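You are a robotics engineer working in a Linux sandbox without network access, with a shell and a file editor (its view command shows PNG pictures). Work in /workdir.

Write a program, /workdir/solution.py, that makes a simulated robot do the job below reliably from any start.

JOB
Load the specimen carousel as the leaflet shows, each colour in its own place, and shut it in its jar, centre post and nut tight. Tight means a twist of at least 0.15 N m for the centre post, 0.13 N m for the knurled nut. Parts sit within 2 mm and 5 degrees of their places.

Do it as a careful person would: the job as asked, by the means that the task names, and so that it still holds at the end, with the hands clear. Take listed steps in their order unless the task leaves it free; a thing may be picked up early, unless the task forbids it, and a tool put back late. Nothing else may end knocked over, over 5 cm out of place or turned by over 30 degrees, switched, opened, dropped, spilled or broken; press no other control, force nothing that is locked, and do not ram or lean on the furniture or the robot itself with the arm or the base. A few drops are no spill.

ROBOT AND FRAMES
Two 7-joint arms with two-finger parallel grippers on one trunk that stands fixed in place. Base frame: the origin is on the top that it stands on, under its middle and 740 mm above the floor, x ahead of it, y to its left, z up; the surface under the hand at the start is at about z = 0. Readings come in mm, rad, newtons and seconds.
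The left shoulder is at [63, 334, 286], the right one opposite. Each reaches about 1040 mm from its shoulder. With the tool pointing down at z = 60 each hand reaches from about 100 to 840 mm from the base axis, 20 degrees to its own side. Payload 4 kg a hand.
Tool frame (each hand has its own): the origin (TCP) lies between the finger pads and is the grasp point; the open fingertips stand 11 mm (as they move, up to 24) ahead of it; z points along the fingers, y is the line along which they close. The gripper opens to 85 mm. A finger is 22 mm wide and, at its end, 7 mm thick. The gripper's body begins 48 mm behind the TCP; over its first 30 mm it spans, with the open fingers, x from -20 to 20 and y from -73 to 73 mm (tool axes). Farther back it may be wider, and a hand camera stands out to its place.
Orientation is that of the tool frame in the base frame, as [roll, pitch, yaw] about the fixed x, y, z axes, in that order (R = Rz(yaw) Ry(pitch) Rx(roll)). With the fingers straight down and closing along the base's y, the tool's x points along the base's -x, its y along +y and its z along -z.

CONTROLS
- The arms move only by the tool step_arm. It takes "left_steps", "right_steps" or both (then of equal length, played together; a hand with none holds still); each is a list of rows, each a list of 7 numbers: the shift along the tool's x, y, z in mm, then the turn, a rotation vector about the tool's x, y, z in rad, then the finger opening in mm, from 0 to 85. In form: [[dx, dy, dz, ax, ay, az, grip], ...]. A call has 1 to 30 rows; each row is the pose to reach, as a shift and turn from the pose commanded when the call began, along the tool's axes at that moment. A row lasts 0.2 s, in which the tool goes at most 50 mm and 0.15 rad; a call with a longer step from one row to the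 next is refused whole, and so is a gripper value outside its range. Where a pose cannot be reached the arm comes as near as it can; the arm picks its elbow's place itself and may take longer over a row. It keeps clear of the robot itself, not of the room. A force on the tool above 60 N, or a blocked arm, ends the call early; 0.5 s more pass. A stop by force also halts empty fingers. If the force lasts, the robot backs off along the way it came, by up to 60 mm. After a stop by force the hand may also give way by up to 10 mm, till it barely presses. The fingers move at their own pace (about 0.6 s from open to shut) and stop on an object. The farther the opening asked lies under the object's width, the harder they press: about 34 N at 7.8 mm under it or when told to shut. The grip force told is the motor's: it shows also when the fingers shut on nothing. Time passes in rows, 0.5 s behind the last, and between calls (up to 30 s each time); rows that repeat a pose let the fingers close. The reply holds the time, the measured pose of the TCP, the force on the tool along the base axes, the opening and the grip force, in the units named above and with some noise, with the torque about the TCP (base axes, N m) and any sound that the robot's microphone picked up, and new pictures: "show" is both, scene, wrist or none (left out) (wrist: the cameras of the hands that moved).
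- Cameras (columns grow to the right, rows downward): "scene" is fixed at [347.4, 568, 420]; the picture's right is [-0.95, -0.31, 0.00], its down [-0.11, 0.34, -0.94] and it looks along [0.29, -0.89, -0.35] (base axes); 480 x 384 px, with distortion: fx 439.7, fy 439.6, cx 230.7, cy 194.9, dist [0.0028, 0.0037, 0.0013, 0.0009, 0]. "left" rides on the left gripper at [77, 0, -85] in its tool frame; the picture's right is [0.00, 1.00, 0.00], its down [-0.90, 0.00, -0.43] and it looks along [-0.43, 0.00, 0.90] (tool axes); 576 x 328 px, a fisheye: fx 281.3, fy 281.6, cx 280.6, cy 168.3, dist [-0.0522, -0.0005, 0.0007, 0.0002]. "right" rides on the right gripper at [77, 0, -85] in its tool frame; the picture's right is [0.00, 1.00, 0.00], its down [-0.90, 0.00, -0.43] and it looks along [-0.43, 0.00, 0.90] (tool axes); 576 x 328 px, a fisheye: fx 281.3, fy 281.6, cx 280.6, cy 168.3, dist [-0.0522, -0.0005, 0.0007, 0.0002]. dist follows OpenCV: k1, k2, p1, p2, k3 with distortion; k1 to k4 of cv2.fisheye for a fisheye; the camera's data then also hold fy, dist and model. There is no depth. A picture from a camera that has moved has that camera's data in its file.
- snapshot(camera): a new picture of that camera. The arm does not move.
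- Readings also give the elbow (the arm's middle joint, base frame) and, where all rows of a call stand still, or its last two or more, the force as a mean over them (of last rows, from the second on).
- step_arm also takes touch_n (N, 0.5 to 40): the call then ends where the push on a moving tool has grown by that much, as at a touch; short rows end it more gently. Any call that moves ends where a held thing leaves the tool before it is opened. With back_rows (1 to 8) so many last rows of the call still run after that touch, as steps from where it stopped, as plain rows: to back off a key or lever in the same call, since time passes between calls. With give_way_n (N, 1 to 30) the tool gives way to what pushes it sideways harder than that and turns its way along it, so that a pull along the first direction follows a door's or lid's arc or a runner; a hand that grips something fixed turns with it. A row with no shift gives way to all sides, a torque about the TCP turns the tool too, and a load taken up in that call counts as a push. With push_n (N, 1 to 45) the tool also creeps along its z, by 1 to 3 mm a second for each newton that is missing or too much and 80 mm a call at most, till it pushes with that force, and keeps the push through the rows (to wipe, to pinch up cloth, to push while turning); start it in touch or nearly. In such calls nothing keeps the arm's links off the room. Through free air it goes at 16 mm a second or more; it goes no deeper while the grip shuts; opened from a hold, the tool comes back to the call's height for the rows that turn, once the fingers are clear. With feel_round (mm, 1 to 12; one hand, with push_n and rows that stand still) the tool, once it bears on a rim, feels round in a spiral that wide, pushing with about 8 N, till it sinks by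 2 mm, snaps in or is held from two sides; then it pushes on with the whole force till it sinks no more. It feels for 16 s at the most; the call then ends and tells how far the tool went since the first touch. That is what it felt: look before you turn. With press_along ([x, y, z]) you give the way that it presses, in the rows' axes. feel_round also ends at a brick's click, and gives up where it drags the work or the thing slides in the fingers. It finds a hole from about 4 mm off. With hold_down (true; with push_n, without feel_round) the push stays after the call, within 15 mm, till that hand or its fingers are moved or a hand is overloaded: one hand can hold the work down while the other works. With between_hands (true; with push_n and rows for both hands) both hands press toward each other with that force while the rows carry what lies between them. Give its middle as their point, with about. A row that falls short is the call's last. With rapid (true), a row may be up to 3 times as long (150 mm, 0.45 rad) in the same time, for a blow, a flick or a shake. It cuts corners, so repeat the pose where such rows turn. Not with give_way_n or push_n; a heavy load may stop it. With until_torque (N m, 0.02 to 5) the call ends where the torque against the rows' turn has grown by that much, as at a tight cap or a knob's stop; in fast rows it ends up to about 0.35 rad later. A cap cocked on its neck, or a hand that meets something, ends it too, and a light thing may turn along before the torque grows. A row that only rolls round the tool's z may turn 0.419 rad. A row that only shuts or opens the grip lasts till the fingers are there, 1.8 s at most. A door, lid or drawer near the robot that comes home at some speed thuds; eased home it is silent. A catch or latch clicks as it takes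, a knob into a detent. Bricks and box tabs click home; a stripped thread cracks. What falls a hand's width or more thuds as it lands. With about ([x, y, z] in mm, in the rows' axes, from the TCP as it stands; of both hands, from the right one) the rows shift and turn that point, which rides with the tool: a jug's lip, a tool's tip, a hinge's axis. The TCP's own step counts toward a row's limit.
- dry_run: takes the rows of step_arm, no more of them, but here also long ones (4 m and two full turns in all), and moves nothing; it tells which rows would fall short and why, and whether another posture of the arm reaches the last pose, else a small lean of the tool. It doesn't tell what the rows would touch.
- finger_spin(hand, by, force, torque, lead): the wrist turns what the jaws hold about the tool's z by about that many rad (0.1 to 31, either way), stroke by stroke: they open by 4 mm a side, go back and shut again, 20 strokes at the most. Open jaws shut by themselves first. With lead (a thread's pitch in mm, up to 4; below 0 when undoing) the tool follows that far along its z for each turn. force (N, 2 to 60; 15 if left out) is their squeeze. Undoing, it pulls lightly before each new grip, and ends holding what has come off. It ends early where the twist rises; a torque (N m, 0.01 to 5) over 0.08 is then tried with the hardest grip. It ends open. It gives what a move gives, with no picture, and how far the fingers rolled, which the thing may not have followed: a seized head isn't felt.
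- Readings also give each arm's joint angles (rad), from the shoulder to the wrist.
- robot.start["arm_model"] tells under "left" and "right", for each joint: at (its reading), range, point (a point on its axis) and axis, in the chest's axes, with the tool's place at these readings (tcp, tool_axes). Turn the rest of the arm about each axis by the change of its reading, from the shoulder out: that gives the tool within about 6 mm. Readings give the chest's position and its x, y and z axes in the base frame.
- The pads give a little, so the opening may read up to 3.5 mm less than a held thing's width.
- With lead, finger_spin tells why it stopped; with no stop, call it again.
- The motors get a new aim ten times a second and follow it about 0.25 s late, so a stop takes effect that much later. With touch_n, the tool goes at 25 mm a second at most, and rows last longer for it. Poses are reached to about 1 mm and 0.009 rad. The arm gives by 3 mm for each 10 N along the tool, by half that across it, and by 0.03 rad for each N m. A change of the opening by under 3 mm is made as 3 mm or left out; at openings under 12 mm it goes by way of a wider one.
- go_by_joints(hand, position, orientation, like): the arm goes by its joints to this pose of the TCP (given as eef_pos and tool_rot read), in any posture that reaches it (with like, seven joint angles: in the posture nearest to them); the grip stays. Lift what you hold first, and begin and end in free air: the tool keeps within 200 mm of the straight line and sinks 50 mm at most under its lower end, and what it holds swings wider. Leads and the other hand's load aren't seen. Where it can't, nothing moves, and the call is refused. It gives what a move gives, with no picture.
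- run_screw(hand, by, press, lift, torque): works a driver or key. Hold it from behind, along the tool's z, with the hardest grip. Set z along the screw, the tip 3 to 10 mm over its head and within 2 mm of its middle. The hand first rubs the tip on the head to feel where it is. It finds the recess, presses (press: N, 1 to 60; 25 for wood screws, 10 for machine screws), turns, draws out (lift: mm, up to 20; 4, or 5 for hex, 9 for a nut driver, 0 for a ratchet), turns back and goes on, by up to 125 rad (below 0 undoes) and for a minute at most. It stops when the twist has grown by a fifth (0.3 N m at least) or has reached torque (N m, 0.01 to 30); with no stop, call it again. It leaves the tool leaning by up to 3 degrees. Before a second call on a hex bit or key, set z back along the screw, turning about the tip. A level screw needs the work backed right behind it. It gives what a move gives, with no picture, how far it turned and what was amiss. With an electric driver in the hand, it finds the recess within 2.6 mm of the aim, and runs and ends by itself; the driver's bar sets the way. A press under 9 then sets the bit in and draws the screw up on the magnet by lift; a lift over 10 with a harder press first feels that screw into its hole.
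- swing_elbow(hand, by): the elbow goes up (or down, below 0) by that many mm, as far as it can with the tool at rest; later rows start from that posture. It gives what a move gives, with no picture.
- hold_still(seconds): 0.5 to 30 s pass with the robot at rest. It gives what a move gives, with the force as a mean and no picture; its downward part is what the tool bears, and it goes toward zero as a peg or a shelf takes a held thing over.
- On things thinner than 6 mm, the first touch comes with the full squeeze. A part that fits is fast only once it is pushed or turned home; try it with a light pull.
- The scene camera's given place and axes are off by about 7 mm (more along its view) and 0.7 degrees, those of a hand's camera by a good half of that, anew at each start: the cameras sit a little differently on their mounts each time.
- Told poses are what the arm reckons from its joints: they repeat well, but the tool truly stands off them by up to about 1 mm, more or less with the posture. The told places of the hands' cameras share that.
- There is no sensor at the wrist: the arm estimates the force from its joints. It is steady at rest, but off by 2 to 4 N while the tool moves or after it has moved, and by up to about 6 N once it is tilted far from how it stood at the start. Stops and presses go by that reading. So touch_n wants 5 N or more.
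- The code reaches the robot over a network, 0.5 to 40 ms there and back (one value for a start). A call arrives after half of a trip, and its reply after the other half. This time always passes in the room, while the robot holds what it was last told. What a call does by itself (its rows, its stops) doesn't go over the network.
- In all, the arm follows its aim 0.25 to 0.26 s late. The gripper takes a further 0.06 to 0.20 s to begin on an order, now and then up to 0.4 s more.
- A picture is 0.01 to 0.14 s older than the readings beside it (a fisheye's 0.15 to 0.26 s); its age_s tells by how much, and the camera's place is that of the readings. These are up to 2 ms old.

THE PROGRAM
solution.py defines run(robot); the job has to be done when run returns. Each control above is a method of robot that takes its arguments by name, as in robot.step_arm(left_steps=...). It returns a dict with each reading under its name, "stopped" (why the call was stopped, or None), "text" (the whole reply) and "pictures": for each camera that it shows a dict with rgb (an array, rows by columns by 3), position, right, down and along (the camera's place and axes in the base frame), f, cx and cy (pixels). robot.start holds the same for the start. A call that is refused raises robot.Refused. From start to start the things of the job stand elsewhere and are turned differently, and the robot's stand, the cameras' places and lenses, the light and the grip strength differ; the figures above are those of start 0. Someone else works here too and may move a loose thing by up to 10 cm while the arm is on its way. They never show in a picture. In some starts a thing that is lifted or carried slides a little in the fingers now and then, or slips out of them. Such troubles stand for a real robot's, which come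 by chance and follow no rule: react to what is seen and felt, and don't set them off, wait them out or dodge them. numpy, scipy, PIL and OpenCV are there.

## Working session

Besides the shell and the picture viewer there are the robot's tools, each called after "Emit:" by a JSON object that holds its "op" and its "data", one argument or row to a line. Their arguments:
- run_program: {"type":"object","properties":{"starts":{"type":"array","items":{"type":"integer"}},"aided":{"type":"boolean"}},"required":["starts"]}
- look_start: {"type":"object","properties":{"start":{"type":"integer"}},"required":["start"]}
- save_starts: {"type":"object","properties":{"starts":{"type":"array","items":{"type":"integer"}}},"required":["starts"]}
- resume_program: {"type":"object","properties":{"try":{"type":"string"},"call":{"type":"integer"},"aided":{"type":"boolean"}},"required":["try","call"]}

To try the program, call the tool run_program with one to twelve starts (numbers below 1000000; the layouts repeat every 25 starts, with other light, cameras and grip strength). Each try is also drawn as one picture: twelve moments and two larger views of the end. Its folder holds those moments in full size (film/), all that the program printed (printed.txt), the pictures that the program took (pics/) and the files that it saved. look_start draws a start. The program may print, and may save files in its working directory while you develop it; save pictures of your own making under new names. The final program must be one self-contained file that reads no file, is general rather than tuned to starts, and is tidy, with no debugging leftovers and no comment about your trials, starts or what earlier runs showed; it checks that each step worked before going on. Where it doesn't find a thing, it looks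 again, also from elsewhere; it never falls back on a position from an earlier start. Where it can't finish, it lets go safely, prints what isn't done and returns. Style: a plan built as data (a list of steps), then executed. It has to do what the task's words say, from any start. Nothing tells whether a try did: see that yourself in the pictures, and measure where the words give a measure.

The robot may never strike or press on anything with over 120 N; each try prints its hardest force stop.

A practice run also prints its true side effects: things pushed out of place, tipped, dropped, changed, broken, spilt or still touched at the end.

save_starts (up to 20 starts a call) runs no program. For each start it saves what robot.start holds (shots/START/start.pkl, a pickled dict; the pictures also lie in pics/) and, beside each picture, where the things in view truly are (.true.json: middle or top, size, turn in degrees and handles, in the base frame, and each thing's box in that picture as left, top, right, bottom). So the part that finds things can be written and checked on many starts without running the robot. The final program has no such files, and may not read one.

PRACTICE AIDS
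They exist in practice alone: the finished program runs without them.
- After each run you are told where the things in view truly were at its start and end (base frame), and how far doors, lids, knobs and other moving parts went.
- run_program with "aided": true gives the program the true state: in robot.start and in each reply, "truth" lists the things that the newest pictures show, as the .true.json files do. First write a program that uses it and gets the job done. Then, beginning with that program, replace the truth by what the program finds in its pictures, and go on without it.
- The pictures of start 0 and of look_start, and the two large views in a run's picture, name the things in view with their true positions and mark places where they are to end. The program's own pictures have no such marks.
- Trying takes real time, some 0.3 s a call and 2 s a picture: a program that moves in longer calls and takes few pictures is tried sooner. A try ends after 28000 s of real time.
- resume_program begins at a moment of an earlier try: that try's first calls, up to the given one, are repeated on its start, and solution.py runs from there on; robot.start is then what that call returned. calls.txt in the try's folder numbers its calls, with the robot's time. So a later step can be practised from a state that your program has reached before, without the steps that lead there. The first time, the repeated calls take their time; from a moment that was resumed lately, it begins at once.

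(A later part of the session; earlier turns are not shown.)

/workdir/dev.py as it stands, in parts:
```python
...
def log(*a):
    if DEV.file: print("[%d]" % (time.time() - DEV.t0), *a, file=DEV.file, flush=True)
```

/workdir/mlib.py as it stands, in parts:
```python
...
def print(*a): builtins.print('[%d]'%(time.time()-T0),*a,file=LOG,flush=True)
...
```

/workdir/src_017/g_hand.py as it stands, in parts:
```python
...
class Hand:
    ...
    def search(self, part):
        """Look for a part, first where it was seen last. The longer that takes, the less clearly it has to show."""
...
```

Emit:
{"op": "run_program", "data": {
  "starts": [12,13,14,15,16,17,18,19,20,21,22,24]
}}

```text
start 12: the program ran to its end; ended at 1215 s after 350 calls; force stops 0; side effects: none; picture: runs/018_start12/film.png
truly, at the start (base frame, mm): jar base middle [576.0, -335.0, 28.0], turned 140.0 degrees; carousel plate middle [291.0, -153.0, 12.0], turned 132.0 degrees; small mount middle [807.0, -415.0, 10.0], turned 151.0 degrees; grounding collar middle [920.0, -419.0, 5.0], turned 154.0 degrees; small mount middle [756.0, -254.0, 10.0], turned 161.0 degrees; grounding collar middle [875.0, -353.0, 5.0], turned 145.0 degrees; small mount middle [868.0, -452.0, 10.0], turned 120.0 degrees; grounding collar middle [814.0, -293.0, 5.0], turned 104.0 degrees; pin stub middle [472.0, -47.0, 13.0], turned 140.0 degrees; pin stub middle [503.0, -10.0, 13.0], turned 140.0 degrees; pin stub middle [399.0, 15.0, 13.0], turned 140.0 degrees; pin stub middle [430.0, 52.0, 13.0], turned 140.0 degrees; pin stub middle [576.0, -73.0, 13.0], turned 140.0 degrees; pin stub middle [508.0, -78.0, 13.0], turned 140.0 degrees; pin stub middle [466.0, 21.0, 13.0], turned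 140.0 degrees; pin stub middle [435.0, -16.0, 13.0], turned 140.0 degrees
truly, at the end (base frame, mm): jar base middle [512.0, -394.0, 28.0], turned 140.0 degrees; carousel plate middle [512.0, -394.0, 32.0], turned 140.0 degrees; small mount middle [807.0, -415.0, 10.0], turned 151.0 degrees; grounding collar middle [920.0, -419.0, 5.0], turned 154.0 degrees; small mount middle [756.0, -254.0, 10.0], turned 161.0 degrees; grounding collar middle [875.0, -353.0, 5.0], turned 145.0 degrees; small mount middle [868.0, -452.0, 10.0], turned 120.0 degrees; grounding collar middle [814.0, -293.0, 5.0], turned 104.0 degrees; pin stub middle [472.0, -47.0, 13.0], turned 140.0 degrees; pin stub middle [503.0, -10.0, 13.0], turned 140.0 degrees; pin stub middle [399.0, 15.0, 13.0], turned 140.0 degrees; pin stub middle [430.0, 52.0, 13.0], turned 140.0 degrees; pin stub middle [576.0, -73.0, 13.0], turned 140.0 degrees; pin stub middle [508.0, -78.0, 13.0], turned 140.0 degrees; pin stub middle [466.0, 21.0, 13.0], turned 140.0 degrees; pin stub middle [435.0, -16.0, 13.0], turned 140.0 degrees
find the parts: the base's red ring doesn't show clearly
screw the centre post tight: the centre post slipped out of the fingers
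screw the centre post tight: the centre post slipped out of the fingers
screw the knurled nut tight: the knurled nut slipped out of the fingers
screw the knurled nut tight: the fingers didn't get hold of the knurled nut
screw the knurled nut tight: the fingers didn't get hold of the knurled nut
screw the knurled nut tight: the knurled nut doesn't stay where it is seen
screw the knurled nut tight: the knurled nut slipped out of the fingers
screw the knurled nut tight: the knurled nut slipped out of the fingers
screw the knurled nut tight: the knurled nut didn't go onto its thread
screw the knurled nut tight: the knurled nut didn't go onto its thread
Not done: screw the knurled nut tight

start 13: the program ran to its end; ended at 857 s after 200 calls; force stops 0; side effects: none; picture: runs/018_start13/film.png
truly, at the start (base frame, mm): jar base middle [570.0, -380.0, 28.0], turned 145.0 degrees; carousel plate middle [350.0, -147.0, 12.0], turned 155.0 degrees; small mount middle [852.0, -366.0, 10.0], turned 97.0 degrees; grounding collar middle [945.0, -434.0, 5.0], turned 95.0 degrees; small mount middle [718.0, -275.0, 10.0], turned 157.0 degrees; grounding collar middle [761.0, -301.0, 5.0], turned 140.0 degrees; small mount middle [866.0, -501.0, 10.0], turned 139.0 degrees; grounding collar middle [742.0, -213.0, 5.0], turned 161.0 degrees; pin stub middle [494.0, -83.0, 13.0], turned 132.0 degrees; pin stub middle [530.0, -50.0, 13.0], turned 132.0 degrees; pin stub middle [430.0, -12.0, 13.0], turned 132.0 degrees; pin stub middle [465.0, 21.0, 13.0], turned 132.0 degrees; pin stub middle [594.0, -121.0, 13.0], turned 132.0 degrees; pin stub middle [527.0, -118.0, 13.0], turned 132.0 degrees; pin stub middle [498.0, -15.0, 13.0], turned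 132.0 degrees; pin stub middle [462.0, -47.0, 13.0], turned 132.0 degrees
truly, at the end (base frame, mm): jar base middle [570.0, -381.0, 28.0], turned 145.0 degrees; carousel plate middle [570.0, -381.0, 32.0], turned 145.0 degrees; small mount middle [852.0, -366.0, 10.0], turned 97.0 degrees; grounding collar middle [945.0, -434.0, 5.0], turned 95.0 degrees; small mount middle [718.0, -275.0, 10.0], turned 157.0 degrees; grounding collar middle [761.0, -301.0, 5.0], turned 140.0 degrees; small mount middle [866.0, -501.0, 10.0], turned 139.0 degrees; grounding collar middle [742.0, -213.0, 5.0], turned 161.0 degrees; pin stub middle [494.0, -83.0, 13.0], turned 132.0 degrees; pin stub middle [530.0, -50.0, 13.0], turned 132.0 degrees; pin stub middle [430.0, -12.0, 13.0], turned 132.0 degrees; pin stub middle [465.0, 21.0, 13.0], turned 132.0 degrees; pin stub middle [594.0, -121.0, 13.0], turned 132.0 degrees; pin stub middle [527.0, -118.0, 13.0], turned 132.0 degrees; pin stub middle [498.0, -15.0, 13.0], turned 132.0 degrees; pin stub middle [462.0, -47.0, 13.0], turned 132.0 degrees
screw the centre post tight: the centre post slipped out of the fingers
screw the centre post tight: the centre post slipped out of the fingers
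screw the centre post tight: the fingers didn't get hold of the centre post
screw the knurled nut tight: the knurled nut slipped out of the fingers
screw the knurled nut tight: the knurled nut slipped out of the fingers
screw the knurled nut tight: the knurled nut slipped out of the fingers
The carousel is loaded and shut in its jar.

start 14: the program ran to its end; ended at 714 s after 154 calls; force stops 0; side effects: none; picture: runs/018_start14/film.png
truly, at the start (base frame, mm): jar base middle [576.0, -322.0, 28.0], turned 135.0 degrees; carousel plate middle [324.0, -134.0, 12.0], turned 167.0 degrees; small mount middle [736.0, -391.0, 10.0], turned 126.0 degrees; grounding collar middle [930.0, -473.0, 5.0], turned 146.0 degrees; small mount middle [655.0, -431.0, 10.0], turned 109.0 degrees; grounding collar middle [877.0, -350.0, 5.0], turned 154.0 degrees; small mount middle [902.0, -429.0, 10.0], turned 128.0 degrees; grounding collar middle [788.0, -271.0, 5.0], turned 118.0 degrees; pin stub middle [466.0, -40.0, 13.0], turned 133.0 degrees; pin stub middle [501.0, -7.0, 13.0], turned 133.0 degrees; pin stub middle [400.0, 30.0, 13.0], turned 133.0 degrees; pin stub middle [435.0, 63.0, 13.0], turned 133.0 degrees; pin stub middle [566.0, -78.0, 13.0], turned 133.0 degrees; pin stub middle [499.0, -75.0, 13.0], turned 133.0 degrees; pin stub middle [468.0, 28.0, 13.0], turned 133.0 degrees; pin stub middle [433.0, -5.0, 13.0], turned 133.0 degrees
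truly, at the end (base frame, mm): jar base middle [576.0, -322.0, 28.0], turned 135.0 degrees; carousel plate middle [576.0, -322.0, 32.0], turned 135.0 degrees; small mount middle [736.0, -391.0, 10.0], turned 126.0 degrees; grounding collar middle [930.0, -473.0, 5.0], turned 146.0 degrees; small mount middle [655.0, -431.0, 10.0], turned 109.0 degrees; grounding collar middle [877.0, -350.0, 5.0], turned 154.0 degrees; small mount middle [902.0, -429.0, 10.0], turned 128.0 degrees; grounding collar middle [788.0, -271.0, 5.0], turned 118.0 degrees; pin stub middle [466.0, -40.0, 13.0], turned 133.0 degrees; pin stub middle [501.0, -7.0, 13.0], turned 133.0 degrees; pin stub middle [400.0, 30.0, 13.0], turned 133.0 degrees; pin stub middle [435.0, 63.0, 13.0], turned 133.0 degrees; pin stub middle [566.0, -78.0, 13.0], turned 133.0 degrees; pin stub middle [499.0, -75.0, 13.0], turned 133.0 degrees; pin stub middle [468.0, 28.0, 13.0], turned 133.0 degrees; pin stub middle [433.0, -5.0, 13.0], turned 133.0 degrees
screw the centre post tight: the centre post slipped out of the fingers
screw the centre post tight: the centre post slipped out of the fingers
screw the centre post tight: the centre post slipped out of the fingers
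screw the knurled nut tight: the knurled nut slipped out of the fingers
screw the knurled nut tight: the knurled nut slipped out of the fingers
screw the knurled nut tight: the knurled nut slipped out of the fingers
The carousel is loaded and shut in its jar.

start 15: the program ran to its end; ended at 683 s after 136 calls; force stops 0; side effects: none; picture: runs/018_start15/film.png
truly, at the start (base frame, mm): jar base middle [538.0, -351.0, 28.0], turned 128.0 degrees; carousel plate middle [330.0, -151.0, 12.0], turned 131.0 degrees; small mount middle [843.0, -398.0, 10.0], turned 129.0 degrees; grounding collar middle [921.0, -479.0, 5.0], turned 115.0 degrees; small mount middle [693.0, -402.0, 10.0], turned 152.0 degrees; grounding collar middle [865.0, -347.0, 5.0], turned 155.0 degrees; small mount middle [918.0, -398.0, 10.0], turned 128.0 degrees; grounding collar middle [757.0, -277.0, 5.0], turned 140.0 degrees; pin stub middle [439.0, -39.0, 13.0], turned 115.0 degrees; pin stub middle [482.0, -18.0, 13.0], turned 115.0 degrees; pin stub middle [398.0, 48.0, 13.0], turned 115.0 degrees; pin stub middle [441.0, 68.0, 13.0], turned 115.0 degrees; pin stub middle [523.0, -105.0, 13.0], turned 115.0 degrees; pin stub middle [459.0, -82.0, 13.0], turned 115.0 degrees; pin stub middle [462.0, 25.0, 13.0], turned 115.0 degrees; pin stub middle [418.0, 4.0, 13.0], turned 115.0 degrees
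truly, at the end (base frame, mm): jar base middle [538.0, -351.0, 28.0], turned 128.0 degrees; carousel plate middle [538.0, -352.0, 32.0], turned 128.0 degrees; small mount middle [843.0, -398.0, 10.0], turned 129.0 degrees; grounding collar middle [921.0, -479.0, 5.0], turned 115.0 degrees; small mount middle [693.0, -402.0, 10.0], turned 152.0 degrees; grounding collar middle [865.0, -347.0, 5.0], turned 155.0 degrees; small mount middle [918.0, -398.0, 10.0], turned 128.0 degrees; grounding collar middle [757.0, -277.0, 5.0], turned 140.0 degrees; pin stub middle [439.0, -39.0, 13.0], turned 115.0 degrees; pin stub middle [482.0, -18.0, 13.0], turned 115.0 degrees; pin stub middle [398.0, 48.0, 13.0], turned 115.0 degrees; pin stub middle [441.0, 68.0, 13.0], turned 115.0 degrees; pin stub middle [523.0, -105.0, 13.0], turned 115.0 degrees; pin stub middle [459.0, -82.0, 13.0], turned 115.0 degrees; pin stub middle [462.0, 25.0, 13.0], turned 115.0 degrees; pin stub middle [418.0, 4.0, 13.0], turned 115.0 degrees
screw the centre post tight: the centre post slipped out of the fingers
screw the centre post tight: the centre post slipped out of the fingers
screw the knurled nut tight: the knurled nut slipped out of the fingers
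screw the knurled nut tight: the knurled nut slipped out of the fingers
screw the knurled nut tight: the knurled nut slipped out of the fingers
The carousel is loaded and shut in its jar.

start 16: the program ran to its end; ended at 501 s after 81 calls; force stops 0; side effects: none; picture: runs/018_start16/film.png
truly, at the start (base frame, mm): jar base middle [586.0, -350.0, 28.0], turned 140.0 degrees; carousel plate middle [319.0, -130.0, 12.0], turned 160.0 degrees; small mount middle [825.0, -423.0, 10.0], turned 147.0 degrees; grounding collar middle [941.0, -411.0, 5.0], turned 125.0 degrees; small mount middle [778.0, -275.0, 10.0], turned 132.0 degrees; grounding collar middle [861.0, -364.0, 5.0], turned 151.0 degrees; small mount middle [872.0, -457.0, 10.0], turned 160.0 degrees; grounding collar middle [817.0, -319.0, 5.0], turned 135.0 degrees; pin stub middle [533.0, -80.0, 13.0], turned 142.0 degrees; pin stub middle [562.0, -42.0, 13.0], turned 142.0 degrees; pin stub middle [456.0, -21.0, 13.0], turned 142.0 degrees; pin stub middle [486.0, 17.0, 13.0], turned 142.0 degrees; pin stub middle [638.0, -100.0, 13.0], turned 142.0 degrees; pin stub middle [571.0, -109.0, 13.0], turned 142.0 degrees; pin stub middle [524.0, -12.0, 13.0], turned 142.0 degrees; pin stub middle [494.0, -50.0, 13.0], turned 142.0 degrees
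truly, at the end (base frame, mm): jar base middle [586.0, -350.0, 28.0], turned 140.0 degrees; carousel plate middle [587.0, -350.0, 32.0], turned 140.0 degrees; small mount middle [825.0, -423.0, 10.0], turned 147.0 degrees; grounding collar middle [941.0, -411.0, 5.0], turned 125.0 degrees; small mount middle [778.0, -275.0, 10.0], turned 132.0 degrees; grounding collar middle [861.0, -364.0, 5.0], turned 151.0 degrees; small mount middle [872.0, -457.0, 10.0], turned 160.0 degrees; grounding collar middle [817.0, -319.0, 5.0], turned 135.0 degrees; pin stub middle [533.0, -80.0, 13.0], turned 142.0 degrees; pin stub middle [562.0, -42.0, 13.0], turned 142.0 degrees; pin stub middle [456.0, -21.0, 13.0], turned 142.0 degrees; pin stub middle [486.0, 17.0, 13.0], turned 142.0 degrees; pin stub middle [638.0, -100.0, 13.0], turned 142.0 degrees; pin stub middle [571.0, -109.0, 13.0], turned 142.0 degrees; pin stub middle [524.0, -12.0, 13.0], turned 142.0 degrees; pin stub middle [494.0, -50.0, 13.0], turned 142.0 degrees
put the plate in its place: the plate slipped out of the fingers
put the lid in its place: the lid slipped out of the fingers
screw the knurled nut tight: the knurled nut slipped out of the fingers
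The carousel is loaded and shut in its jar.

start 17: the program ran to its end; ended at 2468 s after 599 calls; force stops 0; side effects: none; picture: runs/018_start17/film.png
truly, at the start (base frame, mm): jar base middle [582.0, -377.0, 28.0], turned 144.0 degrees; carousel plate middle [368.0, -176.0, 12.0], turned 157.0 degrees; small mount middle [822.0, -286.0, 10.0], turned 148.0 degrees; grounding collar middle [942.0, -460.0, 5.0], turned 128.0 degrees; small mount middle [703.0, -292.0, 10.0], turned 139.0 degrees; grounding collar middle [863.0, -354.0, 5.0], turned 127.0 degrees; small mount middle [911.0, -423.0, 10.0], turned 137.0 degrees; grounding collar middle [754.0, -239.0, 5.0], turned 123.0 degrees; pin stub middle [498.0, -68.0, 13.0], turned 140.0 degrees; pin stub middle [529.0, -31.0, 13.0], turned 140.0 degrees; pin stub middle [424.0, -6.0, 13.0], turned 140.0 degrees; pin stub middle [455.0, 31.0, 13.0], turned 140.0 degrees; pin stub middle [602.0, -93.0, 13.0], turned 140.0 degrees; pin stub middle [534.0, -99.0, 13.0], turned 140.0 degrees; pin stub middle [492.0, 0.0, 13.0], turned 140.0 degrees; pin stub middle [461.0, -37.0, 13.0], turned 140.0 degrees
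truly, at the end (base frame, mm): jar base middle [582.0, -377.0, 28.0], turned 144.0 degrees; carousel plate middle [582.0, -377.0, 32.0], turned 143.0 degrees; small mount middle [822.0, -286.0, 10.0], turned 148.0 degrees; grounding collar middle [942.0, -460.0, 5.0], turned 128.0 degrees; small mount middle [703.0, -292.0, 10.0], turned 139.0 degrees; grounding collar middle [863.0, -354.0, 5.0], turned 127.0 degrees; small mount middle [911.0, -423.0, 10.0], turned 137.0 degrees; grounding collar middle [754.0, -239.0, 5.0], turned 123.0 degrees; pin stub middle [542.0, -430.0, 31.0], turned 44.0 degrees; pin stub middle [518.0, -397.0, 31.0], turned 99.0 degrees; pin stub middle [519.0, -356.0, 31.0], turned 98.0 degrees; pin stub middle [544.0, -323.0, 31.0], turned 98.0 degrees; pin stub middle [583.0, -310.0, 31.0], turned 118.0 degrees; pin stub middle [532.0, -99.0, 13.0], turned 140.0 degrees; pin stub middle [490.0, -1.0, 13.0], turned 140.0 degrees; pin stub middle [459.0, -38.0, 13.0], turned 140.0 degrees
put the white stub in its place: the white stub slipped out of the fingers
put the teal stub in its place: the teal stub slipped out of the fingers
put the teal stub in its place: the fingers didn't get hold of the teal stub
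put the teal stub in its place: the fingers didn't get hold of the teal stub
put the teal stub in its place: there is no room to take the teal stub
put the teal stub in its place: the fingers didn't get hold of the teal stub
put the teal stub in its place: the fingers didn't get hold of the teal stub
put the teal stub in its place: the fingers didn't get hold of the teal stub
put the teal stub in its place: the fingers didn't get hold of the teal stub
Not done: put the teal stub in its place; put the pink stub in its place; put the green stub in its place; put the purple stub in its place

start 18: the program ran to its end; ended at 920 s after 281 calls; force stops 0; side effects: none; picture: runs/018_start18/film.png
truly, at the start (base frame, mm): jar base middle [528.0, -326.0, 28.0], turned 131.0 degrees; carousel plate middle [349.0, -160.0, 12.0], turned 170.0 degrees; small mount middle [839.0, -417.0, 10.0], turned 138.0 degrees; grounding collar middle [904.0, -425.0, 5.0], turned 120.0 degrees; small mount middle [742.0, -338.0, 10.0], turned 136.0 degrees; grounding collar middle [860.0, -365.0, 5.0], turned 112.0 degrees; small mount middle [862.0, -551.0, 10.0], turned 150.0 degrees; grounding collar middle [794.0, -302.0, 5.0], turned 108.0 degrees; pin stub middle [509.0, -39.0, 13.0], turned 132.0 degrees; pin stub middle [544.0, -6.0, 13.0], turned 132.0 degrees; pin stub middle [444.0, 32.0, 13.0], turned 132.0 degrees; pin stub middle [479.0, 65.0, 13.0], turned 132.0 degrees; pin stub middle [609.0, -77.0, 13.0], turned 132.0 degrees; pin stub middle [541.0, -74.0, 13.0], turned 132.0 degrees; pin stub middle [512.0, 29.0, 13.0], turned 132.0 degrees; pin stub middle [476.0, -3.0, 13.0], turned 132.0 degrees
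truly, at the end (base frame, mm): jar base middle [528.0, -326.0, 28.0], turned 131.0 degrees; carousel plate middle [527.0, -326.0, 32.0], turned 132.0 degrees; small mount middle [839.0, -417.0, 10.0], turned 138.0 degrees; grounding collar middle [904.0, -425.0, 5.0], turned 120.0 degrees; small mount middle [742.0, -338.0, 10.0], turned 136.0 degrees; grounding collar middle [860.0, -365.0, 5.0], turned 112.0 degrees; small mount middle [862.0, -551.0, 10.0], turned 150.0 degrees; grounding collar middle [808.0, -389.0, 5.0], turned 107.0 degrees; pin stub middle [479.0, -370.0, 31.0], turned 96.0 degrees; pin stub middle [461.0, -333.0, 31.0], turned 102.0 degrees; pin stub middle [471.0, -293.0, 31.0], turned 94.0 degrees; pin stub middle [501.0, -266.0, 31.0], turned 98.0 degrees; pin stub middle [541.0, -262.0, 31.0], turned 116.0 degrees; pin stub middle [577.0, -282.0, 31.0], turned -95.0 degrees; pin stub middle [593.0, -319.0, 31.0], turned 97.0 degrees; pin stub middle [584.0, -359.0, 31.0], turned 7.0 degrees
put the blue stub in its place: the blue stub slipped out of the fingers
put the red stub in its place: the red stub slipped out of the fingers
put the teal stub in its place: the teal stub slipped out of the fingers
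put the pink stub in its place: the pink stub slipped out of the fingers
put the purple stub in its place: the purple stub slipped out of the fingers
The carousel is loaded and shut in its jar.

start 19: the program ran to its end; ended at 1727 s after 451 calls; force stops 0; side effects: none; picture: runs/018_start19/film.png
truly, at the start (base frame, mm): jar base middle [572.0, -380.0, 28.0], turned 127.0 degrees; carousel plate middle [379.0, -192.0, 12.0], turned 164.0 degrees; small mount middle [810.0, -400.0, 10.0], turned 119.0 degrees; grounding collar middle [904.0, -529.0, 5.0], turned 146.0 degrees; small mount middle [708.0, -288.0, 10.0], turned 135.0 degrees; grounding collar middle [871.0, -337.0, 5.0], turned 138.0 degrees; small mount middle [869.0, -483.0, 10.0], turned 127.0 degrees; grounding collar middle [785.0, -302.0, 5.0], turned 145.0 degrees; pin stub middle [484.0, -60.0, 13.0], turned 127.0 degrees; pin stub middle [522.0, -31.0, 13.0], turned 127.0 degrees; pin stub middle [426.0, 17.0, 13.0], turned 127.0 degrees; pin stub middle [464.0, 46.0, 13.0], turned 127.0 degrees; pin stub middle [580.0, -107.0, 13.0], turned 127.0 degrees; pin stub middle [513.0, -98.0, 13.0], turned 127.0 degrees; pin stub middle [493.0, 8.0, 13.0], turned 127.0 degrees; pin stub middle [455.0, -21.0, 13.0], turned 127.0 degrees
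truly, at the end (base frame, mm): jar base middle [572.0, -380.0, 28.0], turned 127.0 degrees; carousel plate middle [572.0, -380.0, 32.0], turned 127.0 degrees; small mount middle [810.0, -400.0, 10.0], turned 119.0 degrees; grounding collar middle [904.0, -529.0, 5.0], turned 146.0 degrees; small mount middle [708.0, -288.0, 10.0], turned 135.0 degrees; grounding collar middle [871.0, -337.0, 5.0], turned 138.0 degrees; small mount middle [869.0, -483.0, 10.0], turned 127.0 degrees; grounding collar middle [785.0, -302.0, 5.0], turned 145.0 degrees; pin stub middle [451.0, -343.0, 10.0], turned -136.0 degrees; pin stub middle [507.0, -381.0, 31.0], turned 88.0 degrees; pin stub middle [518.0, -342.0, 31.0], turned 143.0 degrees; pin stub middle [551.0, -317.0, 31.0], turned 83.0 degrees; pin stub middle [591.0, -316.0, 31.0], turned -145.0 degrees; pin stub middle [513.0, -99.0, 13.0], turned 127.0 degrees; pin stub middle [492.0, 7.0, 13.0], turned 127.0 degrees; pin stub middle [454.0, -22.0, 13.0], turned 127.0 degrees
put the yellow stub in its place: the yellow stub slipped out of the fingers
put the orange stub in its place: the orange stub slipped out of the fingers
put the white stub in its place: the white stub slipped out of the fingers
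put the white stub in its place: the white stub slipped out of the fingers
put the white stub in its place: the fingers didn't get hold of the white stub
put the white stub in its place: there is no room to take the white stub
put the white stub in its place: there is no room to take the white stub
put the white stub in its place: there is no room to take the white stub
put the white stub in its place: there is no room to take the white stub
put the white stub in its place: there is no room to take the white stub
Not done: put the white stub in its place; put the red stub in its place; put the teal stub in its place; put the pink stub in its place; put the green stub in its place; put the purple stub in its place

start 20: the program ran to its end; ended at 515 s after 191 calls; force stops 0; side effects: none; picture: runs/018_start20/film.png
truly, at the start (base frame, mm): jar base middle [571.0, -375.0, 28.0], turned 148.0 degrees; carousel plate middle [319.0, -117.0, 12.0], turned 160.0 degrees; small mount middle [802.0, -315.0, 10.0], turned 142.0 degrees; grounding collar middle [947.0, -419.0, 5.0], turned 157.0 degrees; small mount middle [751.0, -350.0, 10.0], turned 118.0 degrees; grounding collar middle [878.0, -378.0, 5.0], turned 149.0 degrees; small mount middle [892.0, -445.0, 10.0], turned 130.0 degrees; grounding collar middle [796.0, -250.0, 5.0], turned 128.0 degrees; pin stub middle [541.0, -71.0, 13.0], turned 134.0 degrees; pin stub middle [575.0, -37.0, 13.0], turned 134.0 degrees; pin stub middle [474.0, -2.0, 13.0], turned 134.0 degrees; pin stub middle [508.0, 32.0, 13.0], turned 134.0 degrees; pin stub middle [642.0, -106.0, 13.0], turned 134.0 degrees; pin stub middle [574.0, -105.0, 13.0], turned 134.0 degrees; pin stub middle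 [542.0, -3.0, 13.0], turned 134.0 degrees; pin stub middle [507.0, -36.0, 13.0], turned 134.0 degrees
truly, at the end (base frame, mm): jar base middle [542.0, -293.0, 28.0], turned 136.0 degrees; carousel plate middle [542.0, -293.0, 32.0], turned 136.0 degrees; small mount middle [519.0, -318.0, 33.0], turned 88.0 degrees; grounding collar middle [575.0, -300.0, 39.0], turned 168.0 degrees; small mount middle [575.0, -301.0, 33.0], turned 130.0 degrees; grounding collar middle [533.0, -259.0, 39.0], turned 96.0 degrees; small mount middle [533.0, -260.0, 33.0], turned 21.0 degrees; grounding collar middle [518.0, -317.0, 42.0], turned 144.0 degrees; pin stub middle [541.0, -71.0, 13.0], turned 134.0 degrees; pin stub middle [575.0, -37.0, 13.0], turned 134.0 degrees; pin stub middle [474.0, -2.0, 13.0], turned 134.0 degrees; pin stub middle [508.0, 32.0, 13.0], turned 134.0 degrees; pin stub middle [642.0, -106.0, 13.0], turned 134.0 degrees; pin stub middle [574.0, -105.0, 13.0], turned 134.0 degrees; pin stub middle [542.0, -3.0, 13.0], turned 134.0 degrees; pin stub middle [507.0, -36.0, 13.0], turned 134.0 degrees
find the parts: the base's red ring doesn't show clearly
put the black mount in its place: the black mount slipped out of the fingers
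put the red mount in its place: the red mount slipped out of the fingers
put the green mount in its place: the green mount slipped out of the fingers
put the black mount's collar in its place: the black mount's collar slipped out of the fingers
put the red mount's collar in its place: the red mount's collar slipped out of the fingers
put the green mount's collar in its place: the green mount's collar slipped out of the fingers
The carousel is loaded and shut in its jar.

start 21: the program ran to its end; ended at 673 s after 249 calls; force stops 0; side effects: none; picture: runs/018_start21/film.png
truly, at the start (base frame, mm): jar base middle [556.0, -365.0, 28.0], turned 134.0 degrees; carousel plate middle [318.0, -123.0, 12.0], turned 160.0 degrees; small mount middle [850.0, -317.0, 10.0], turned 146.0 degrees; grounding collar middle [911.0, -482.0, 5.0], turned 169.0 degrees; small mount middle [706.0, -400.0, 10.0], turned 125.0 degrees; grounding collar middle [865.0, -375.0, 5.0], turned 162.0 degrees; small mount middle [923.0, -391.0, 10.0], turned 131.0 degrees; grounding collar middle [794.0, -278.0, 5.0], turned 160.0 degrees; pin stub middle [525.0, -63.0, 13.0], turned 131.0 degrees; pin stub middle [561.0, -32.0, 13.0], turned 131.0 degrees; pin stub middle [462.0, 9.0, 13.0], turned 131.0 degrees; pin stub middle [498.0, 41.0, 13.0], turned 131.0 degrees; pin stub middle [625.0, -104.0, 13.0], turned 131.0 degrees; pin stub middle [557.0, -99.0, 13.0], turned 131.0 degrees; pin stub middle [530.0, 5.0, 13.0], turned 131.0 degrees; pin stub middle [494.0, -27.0, 13.0], turned 131.0 degrees
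truly, at the end (base frame, mm): jar base middle [556.0, -365.0, 28.0], turned 134.0 degrees; carousel plate middle [556.0, -365.0, 32.0], turned 135.0 degrees; small mount middle [532.0, -389.0, 33.0], turned 134.0 degrees; grounding collar middle [532.0, -389.0, 39.0], turned -139.0 degrees; small mount middle [589.0, -374.0, 33.0], turned 35.0 degrees; grounding collar middle [590.0, -373.0, 39.0], turned 160.0 degrees; small mount middle [547.0, -332.0, 33.0], turned -26.0 degrees; grounding collar middle [548.0, -332.0, 39.0], turned 88.0 degrees; pin stub middle [525.0, -63.0, 13.0], turned 131.0 degrees; pin stub middle [561.0, -32.0, 13.0], turned 131.0 degrees; pin stub middle [462.0, 9.0, 13.0], turned 131.0 degrees; pin stub middle [498.0, 41.0, 13.0], turned 131.0 degrees; pin stub middle [625.0, -104.0, 13.0], turned 131.0 degrees; pin stub middle [557.0, -99.0, 13.0], turned 131.0 degrees; pin stub middle [530.0, 5.0, 13.0], turned 131.0 degrees; pin stub middle [494.0, -27.0, 13.0], turned 131.0 degrees
put the black mount in its place: the black mount slipped out of the fingers
put the red mount in its place: the red mount slipped out of the fingers
put the green mount in its place: the green mount slipped out of the fingers
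put the black mount's collar in its place: the black mount's collar slipped out of the fingers
put the red mount's collar in its place: the red mount's collar slipped out of the fingers
put the green mount's collar in its place: the green mount's collar slipped out of the fingers
put the green mount's collar in its place: the green mount's collar slipped out of the fingers
The carousel is loaded and shut in its jar.

start 22: the program ran to its end; ended at 670 s after 201 calls; force stops 0; side effects: none; picture: runs/018_start22/film.png
truly, at the start (base frame, mm): jar base middle [558.0, -361.0, 28.0], turned 135.0 degrees; carousel plate middle [311.0, -133.0, 12.0], turned 150.0 degrees; small mount middle [693.0, -442.0, 10.0], turned 107.0 degrees; grounding collar middle [921.0, -400.0, 5.0], turned 154.0 degrees; small mount middle [741.0, -401.0, 10.0], turned 152.0 degrees; grounding collar middle [788.0, -269.0, 5.0], turned 157.0 degrees; small mount middle [782.0, -344.0, 10.0], turned 104.0 degrees; grounding collar middle [674.0, -295.0, 5.0], turned 130.0 degrees; pin stub middle [512.0, -64.0, 13.0], turned 125.0 degrees; pin stub middle [552.0, -36.0, 13.0], turned 125.0 degrees; pin stub middle [457.0, 15.0, 13.0], turned 125.0 degrees; pin stub middle [496.0, 43.0, 13.0], turned 125.0 degrees; pin stub middle [607.0, -114.0, 13.0], turned 125.0 degrees; pin stub middle [540.0, -103.0, 13.0], turned 125.0 degrees; pin stub middle [524.0, 3.0, 13.0], turned 125.0 degrees; pin stub middle [485.0, -24.0, 13.0], turned 125.0 degrees
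truly, at the end (base frame, mm): jar base middle [558.0, -361.0, 28.0], turned 135.0 degrees; carousel plate middle [558.0, -361.0, 32.0], turned 134.0 degrees; small mount middle [534.0, -384.0, 33.0], turned 141.0 degrees; grounding collar middle [534.0, -385.0, 39.0], turned 174.0 degrees; small mount middle [591.0, -370.0, 33.0], turned 12.0 degrees; grounding collar middle [549.0, -327.0, 39.0], turned 36.0 degrees; small mount middle [549.0, -327.0, 33.0], turned -66.0 degrees; grounding collar middle [592.0, -370.0, 39.0], turned 130.0 degrees; pin stub middle [512.0, -64.0, 13.0], turned 125.0 degrees; pin stub middle [552.0, -36.0, 13.0], turned 125.0 degrees; pin stub middle [457.0, 15.0, 13.0], turned 125.0 degrees; pin stub middle [496.0, 43.0, 13.0], turned 125.0 degrees; pin stub middle [607.0, -114.0, 13.0], turned 125.0 degrees; pin stub middle [540.0, -103.0, 13.0], turned 125.0 degrees; pin stub middle [524.0, 3.0, 13.0], turned 125.0 degrees; pin stub middle [485.0, -24.0, 13.0], turned 125.0 degrees
screw the centre post tight: the centre post slipped out of the fingers
put the black mount in its place: the black mount slipped out of the fingers
put the red mount in its place: the red mount slipped out of the fingers
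put the black mount's collar in its place: the black mount's collar slipped out of the fingers
put the red mount's collar in its place: the red mount's collar slipped out of the fingers
The carousel is loaded and shut in its jar.

start 24: the program ran to its end; ended at 1951 s after 508 calls; force stops 0; side effects: none; picture: runs/018_start24/film.png
truly, at the start (base frame, mm): jar base middle [561.0, -356.0, 28.0], turned 128.0 degrees; carousel plate middle [305.0, -151.0, 12.0], turned 131.0 degrees; small mount middle [801.0, -404.0, 10.0], turned 133.0 degrees; grounding collar middle [904.0, -541.0, 5.0], turned 117.0 degrees; small mount middle [780.0, -249.0, 10.0], turned 150.0 degrees; grounding collar middle [754.0, -300.0, 5.0], turned 114.0 degrees; small mount middle [907.0, -400.0, 10.0], turned 116.0 degrees; grounding collar middle [858.0, -368.0, 5.0], turned 122.0 degrees; pin stub middle [473.0, -72.0, 13.0], turned 132.0 degrees; pin stub middle [509.0, -40.0, 13.0], turned 132.0 degrees; pin stub middle [409.0, -1.0, 13.0], turned 132.0 degrees; pin stub middle [445.0, 31.0, 13.0], turned 132.0 degrees; pin stub middle [573.0, -112.0, 13.0], turned 132.0 degrees; pin stub middle [506.0, -108.0, 13.0], turned 132.0 degrees; pin stub middle [477.0, -5.0, 13.0], turned 132.0 degrees; pin stub middle [441.0, -37.0, 13.0], turned 132.0 degrees
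truly, at the end (base frame, mm): jar base middle [561.0, -356.0, 28.0], turned 128.0 degrees; carousel plate middle [560.0, -356.0, 32.0], turned 128.0 degrees; small mount middle [801.0, -404.0, 10.0], turned 133.0 degrees; grounding collar middle [904.0, -541.0, 5.0], turned 117.0 degrees; small mount middle [780.0, -249.0, 10.0], turned 150.0 degrees; grounding collar middle [754.0, -300.0, 5.0], turned 114.0 degrees; small mount middle [907.0, -400.0, 10.0], turned 116.0 degrees; grounding collar middle [858.0, -368.0, 5.0], turned 122.0 degrees; pin stub middle [508.0, -397.0, 31.0], turned -106.0 degrees; pin stub middle [494.0, -358.0, 31.0], turned 74.0 degrees; pin stub middle [505.0, -319.0, 31.0], turned 125.0 degrees; pin stub middle [538.0, -293.0, 31.0], turned 93.0 degrees; pin stub middle [578.0, -292.0, 31.0], turned 113.0 degrees; pin stub middle [505.0, -111.0, 13.0], turned 132.0 degrees; pin stub middle [477.0, -7.0, 13.0], turned 132.0 degrees; pin stub middle [588.0, -370.0, 32.0], turned 158.0 degrees
put the orange stub in its place: the orange stub slipped out of the fingers
put the blue stub in its place: the blue stub slipped out of the fingers
put the white stub in its place: the white stub slipped out of the fingers
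put the pink stub in its place: the pink stub slipped out of the fingers
put the pink stub in its place: the fingers didn't get hold of the pink stub
put the pink stub in its place: the fingers didn't get hold of the pink stub
put the pink stub in its place: the fingers didn't get hold of the pink stub
put the pink stub in its place: there is no room to take the pink stub
put the pink stub in its place: there is no room to take the pink stub
put the pink stub in its place: there is no room to take the pink stub
put the pink stub in its place: there is no room to take the pink stub
Not done: put the pink stub in its place; put the green stub in its place; put the purple stub in its place
```

```bash
cd /workdir; awk '/STEP put the green mount.s collar/{f=1} f' runs/018_start20/log.txt | sed -E 's/q=\[[^]]*\]//; s/stopped in row//' | cut -c1-200 | tail -32; grep -h -E "lower.*collar" runs/01[5-8]_*/log.txt | sed -E 's/.*\[ *(-?[0-9.]+) +(-?[0-9.]+) +(-?[0-9.]+) *\] comp.*/\3/' | sort -n | tr '\n' ' ' | fold -w 200 | tail -4
```

```text
[2197]   #180 step[6] {'show': 'wrist'} t=477.7 p=[533.4, -213.3, 93.3] rot=[-3.138, -0.424, 0.0] F=[-1.2, -3.8, 0.0] Tz=0.46 w=14.8/0  
[2199] close 0.51 [ 517. -318.   34.] 1.00
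[2199] seems green mount's collar 0.26 [ 569.49 -271.38   30.22] 0.02
[2199] seems green mount's collar 0.17 [ 601.72 -302.23   30.19] -0.00
[2199] seems green mount's collar 0.16 [ 571.87 -271.83   30.22] 0.00
[2199] seems green mount's collar 0.12 [ 572.16 -270.89   30.22] 0.00
[2215]   #181 step[10] {'show': 'wrist'} t=482.2 p=[550.3, -423.7, 140.9] rot=[-3.14, -0.445, 0.001] F=[0.1, -3.2, -1.7] Tz=0.35 w=14.8/0  
[2222]   #182 step[7] {'show': 'wrist'} t=484.3 p=[550.1, -298.7, 140.9] rot=[-3.14, -0.445, 0.001] F=[0.7, -6.9, -0.4] Tz=0.48 w=14.8/0  
[2229] seems green mount's collar 0.53 [ 518.06 -316.06   34.22] 1.00
[2229] seems green mount's collar 0.29 [ 557.75 -318.08   30.14] -0.01
[2252]   #183 step[6] {'show': 'wrist'} t=491.4 p=[527.4, -370.4, 96.0] rot=[3.14, -0.405, 0.0] F=[0.3, -1.7, -0.2] Tz=0.22 w=14.8/0  
[2260]   #184 step[6] {'show': 'wrist'} t=493.1 p=[532.1, -267.2, 94.8] rot=[3.14, -0.405, 0.002] F=[-0.9, -1.3, 0.1] Tz=0.25 w=14.8/0  
[2260] close 0.48 [ 519. -317.   34.] 1.00
[2260] seems green mount's collar 0.24 [ 511.27 -247.6    30.22] 0.00
[2260] seems green mount's collar 0.21 [ 572.54 -272.34   30.22] 0.01
[2260] seems green mount's collar 0.20 [ 562.77 -265.68   30.22] 0.01
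[2260] seems green mount's collar 0.18 [ 560.46 -319.36   30.12] -0.01
[2270]   #185 step[9] {'show': 'wrist'} t=496.4 p=[420.3, -382.1, 140.8] rot=[3.14, -0.405, 0.002] F=[-2.4, -2.8, -1.6] Tz=0.34 w=14.8/0  
[2279]   #186 step[7] {'show': 'wrist'} t=498.5 p=[425.3, -257.2, 139.7] rot=[3.14, -0.422, -0.002] F=[-2.7, -3.8, 0.5] Tz=0.32 w=14.8/0  
[2286] seems green mount's collar 0.62 [ 517.79 -316.81   34.22] 1.00
[2286] seems green mount's collar 0.29 [ 557.87 -268.25   30.22] 0.00
[2286] seems green mount's collar 0.26 [ 559.04 -262.8    30.22] 0.00
[2286] seems green mount's collar 0.10 [ 575.41 -262.83   30.22] 0.00
[2286] seems green mount's collar 0.07 [ 576.33 -265.73   30.22] 0.00
[2286] seems green mount's collar 0.03 [ 559.49 -272.81   30.22] -1.00
[2313]   #187 step[6] {'show': 'wrist'} t=507.3 p=[512.5, -292.1, 170.1] rot=[3.141, -0.443, 0.0] F=[-2.4, -1.3, -2.9] Tz=0.08 w=85.0/0  
[2323]   #188 step[5] {'show': 'wrist'} t=509.8 p=[512.9, -357.6, 150.4] rot=[-3.14, -0.443, 0.0] F=[0.1, -3.5, -2.0] Tz=0.49 w=15.1/0  
[2330]   #189 step[7] {'show': 'wrist'} t=511.8 p=[513.2, -227.8, 150.1] rot=[3.141, -0.443, 0.0] F=[0.6, -3.1, -2.1] Tz=0.23 w=15.1/0  
[2330] carousel [ 542.38 -292.28    0.86] 44.9 shift [-0.18 -0.72  0.86] share 0.82
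[2330] === STEP take the hand away
[2335]   #190 step[4] {'show': 'wrist'} t=513.2 p=[512.9, -228.2, 270.1] rot=[-3.14, -0.443, 0.0] F=[0.3, -4.5, -1.4] Tz=0.24 w=15.1/0  
[2340]   #191 step[1] {} t=514.5 p=[513.1, -228.1, 270.4] rot=[-3.14, -0.443, 0.002] F=[0.4, -4.1, -1.5] Tz=0.20 w=85.3/0  
5 -0.49 -0.49 -0.47 -0.45 -0.44 -0.43 -0.43 -0.42 -0.42 -0.41 -0.4 -0.4 -0.4 -0.4 -0.4 -0.4 -0.4 -0.39 -0.38 -0.36 -0.34 -0.34 -0.34 -0.33 -0.33 -0.32 -0.31 -0.31 -0.31 -0.31 -0.3 -0.3 -0.3 -0.29 -0.2
9 -0.29 -0.28 -0.28 -0.25 -0.23 -0.23 -0.21 -0.21 -0.2 -0.2 -0.2 -0.2 -0.2 -0.2 -0.2 -0.19 -0.19 -0.18 -0.18 -0.16 -0.15 -0.14 -0.14 -0.12 -0.12 -0.12 -0.12 -0.11 -0.11 -0.11 -0.11 -0.1 -0.1 -0.1 -0.1
 -0.1 -0.1 -0.1 -0.1 -0.09 -0.09 -0.08 -0.07 -0.07 -0.07 -0.06 -0.06 -0.02 -0.02 -0.01 -0.01 -0. -0. -0. -0. -0. -0. 0. 0. 0. 0. 0. 0.01 0.01 0.02 0.04 0.04 0.05 0.06 0.09 0.09 0.1 0.1 0.1 0.1 0.11 0.
11 0.11 0.12 0.14 0.14 0.15 0.16 0.24 0.26 0.27 0.31 0.39 0.4 2.63 
```

```bash
cd /workdir && cat > t19.py <<'E'
import re,glob,numpy as np,collections
G=collections.defaultdict(list)
for f in sorted(glob.glob('runs/01[5-9]_*/log.txt')):
    last=None; aside=False
    for l in open(f):
        if '] aside' in l: aside=True
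        m=re.search(r'\] lower (.*?) \[([^]]*)\]',l)
        if m:
            if not aside: last=[m[1].split()[-1],f[5:17].replace('_start','/'),[float(m[2].split()[2])]]; G[last[0]].append(last)
            aside=False
        m=re.search(r'\] (pressed|felt) \[([^]]*)\]',l)
        if m: last[2].append(float(m[2].split()[2]))
for k,v in G.items():
    z=np.array([e[2][-1] for e in v]); print(k,len(z),'pct',np.percentile(z,[0,5,50,95,100]).round(1),'high:',[(e[1],e[2]) for e in v if e[2][-1]>1.2][:12])
E
python3 t19.py | cut -c1-700; grep -n "def key_hole_bearing" -B22 -A22 src/b_see.py
```

```text
plate 46 pct [-0.4 -0.3  0.   0.3  0.7] high: []
lid 32 pct [-0.6 -0.3  0.   0.5  0.6] high: []
post 31 pct [-1.8 -0.6  0.2  0.6  0.9] high: []
mount 90 pct [-2.2 -1.8 -1.1 -0.7  2.2] high: [('016/503', [2.21]), ('018/20/', [2.18])]
collar 85 pct [-1.9 -1.1 -0.3  0.3  2.4] high: [('018/22/', [2.63, 2.43])]
stub 298 pct [-2.2 -0.8 -0.1  1.2  6.3] high: [('015/11/', [9.92, 6.32]), ('015/11/', [11.56, 3.56]), ('015/11/', [10.29, 3.79]), ('015/11/', [1.94]), ('015/7/l', [1.37]), ('016/506', [2.33]), ('016/506', [1.41]), ('016/510', [2.79, 2.29]), ('017/519', [6.35, 1.35]), ('018/17/', [1.21]), ('018/18/', [1.36]), ('018/18/', [9.78, 9.88, 2.38])]
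nut 30 pct [-1.5 -1.1 -0.4  3.7  5.5] high: [('017/519', [4.11, 1.21]), ('018/12/', [5.38, 5.38, 5.48]), ('018/12/', [5.22, 4.92, 4.92]), ('018/15/', [2.17])]
222-
223-
224-def key_bearing(views, centre, mark):
225-    """The bearing about centre at which the red mark, given as points about its own middle, shows best."""
226-    bearings = np.radians(np.arange(0, 360, 0.5))
227-    total, count = np.zeros(len(bearings)), np.zeros(len(bearings))
228-    for view in views:
229-        pixels = view.project(centre + polar(KEY_CIRCLE, bearings)[:, None] + mark)
230-        in_sight = view.sees(pixels)
231-        total += (redness(sample(view.image, pixels)) * in_sight).sum(1)
232-        count += in_sight.sum(1)
233-    red = total / (count + 0.1 * len(mark))
234-    excess = np.maximum(red - (red.max() + np.median(red)) / 2, 0)
235-    excess *= np.abs(wrapped(bearings - bearings[red.argmax()])) < 0.2
236-    return np.angle(excess @ np.exp(1j * bearings)), red.max() - np.median(red)
237-
238-
239-def key_pin_bearing(views, centre):
240-    mark = np.concatenate([circle(2.2, height)[0] for height in np.linspace(PLATE_SEAT + 1, KEY_PIN_TOP, 5)])
241-    return key_bearing(views, centre, mark)
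242-
243-
244:def key_hole_bearing(views, centre):
245-    return key_bearing(views, centre, circle(KEY_RING, SHAPES["plate"].drums[0][2])[0])
246-
247-
248-def hole_near(view, spot):
249-    """Where the plate's dark pin hole near the spot lies, or None if it doesn't show."""
250-    xs, ys = (np.arange(-4, 4.1, 0.25) + c for c in spot[:2])
251-    image, valid = view.level(xs, ys, spot[2] - HOLE_SHADE)
252-    grey = image.mean(2)
253-    dark = np.maximum((np.median(grey) + grey.min()) / 2 - grey, 0)
254-    if not valid.all() or grey.min() > 0.6 * np.median(grey) or dark[1:-1, 1:-1].sum() < 0.98 * dark.sum():
255-        return None
256-    return np.array([dark.sum(1) @ xs / dark.sum(), dark.sum(0) @ ys / dark.sum(), spot[2]])
257-
258-
259-def ring_kernel(radius, blur=1.0):
260-    offsets = np.arange(-int(radius + 3 * blur), int(radius + 3 * blur) + 1)
261-    spots = offsets[:, None] + 1j * offsets[None]
262-    weights = np.exp(-0.5 * ((np.abs(spots) - radius) / blur) ** 2)
263-    return (weights / weights.sum()).astype(np.float32), np.angle(spots)
264-
265-
266-def convolved(image, kernel):
```

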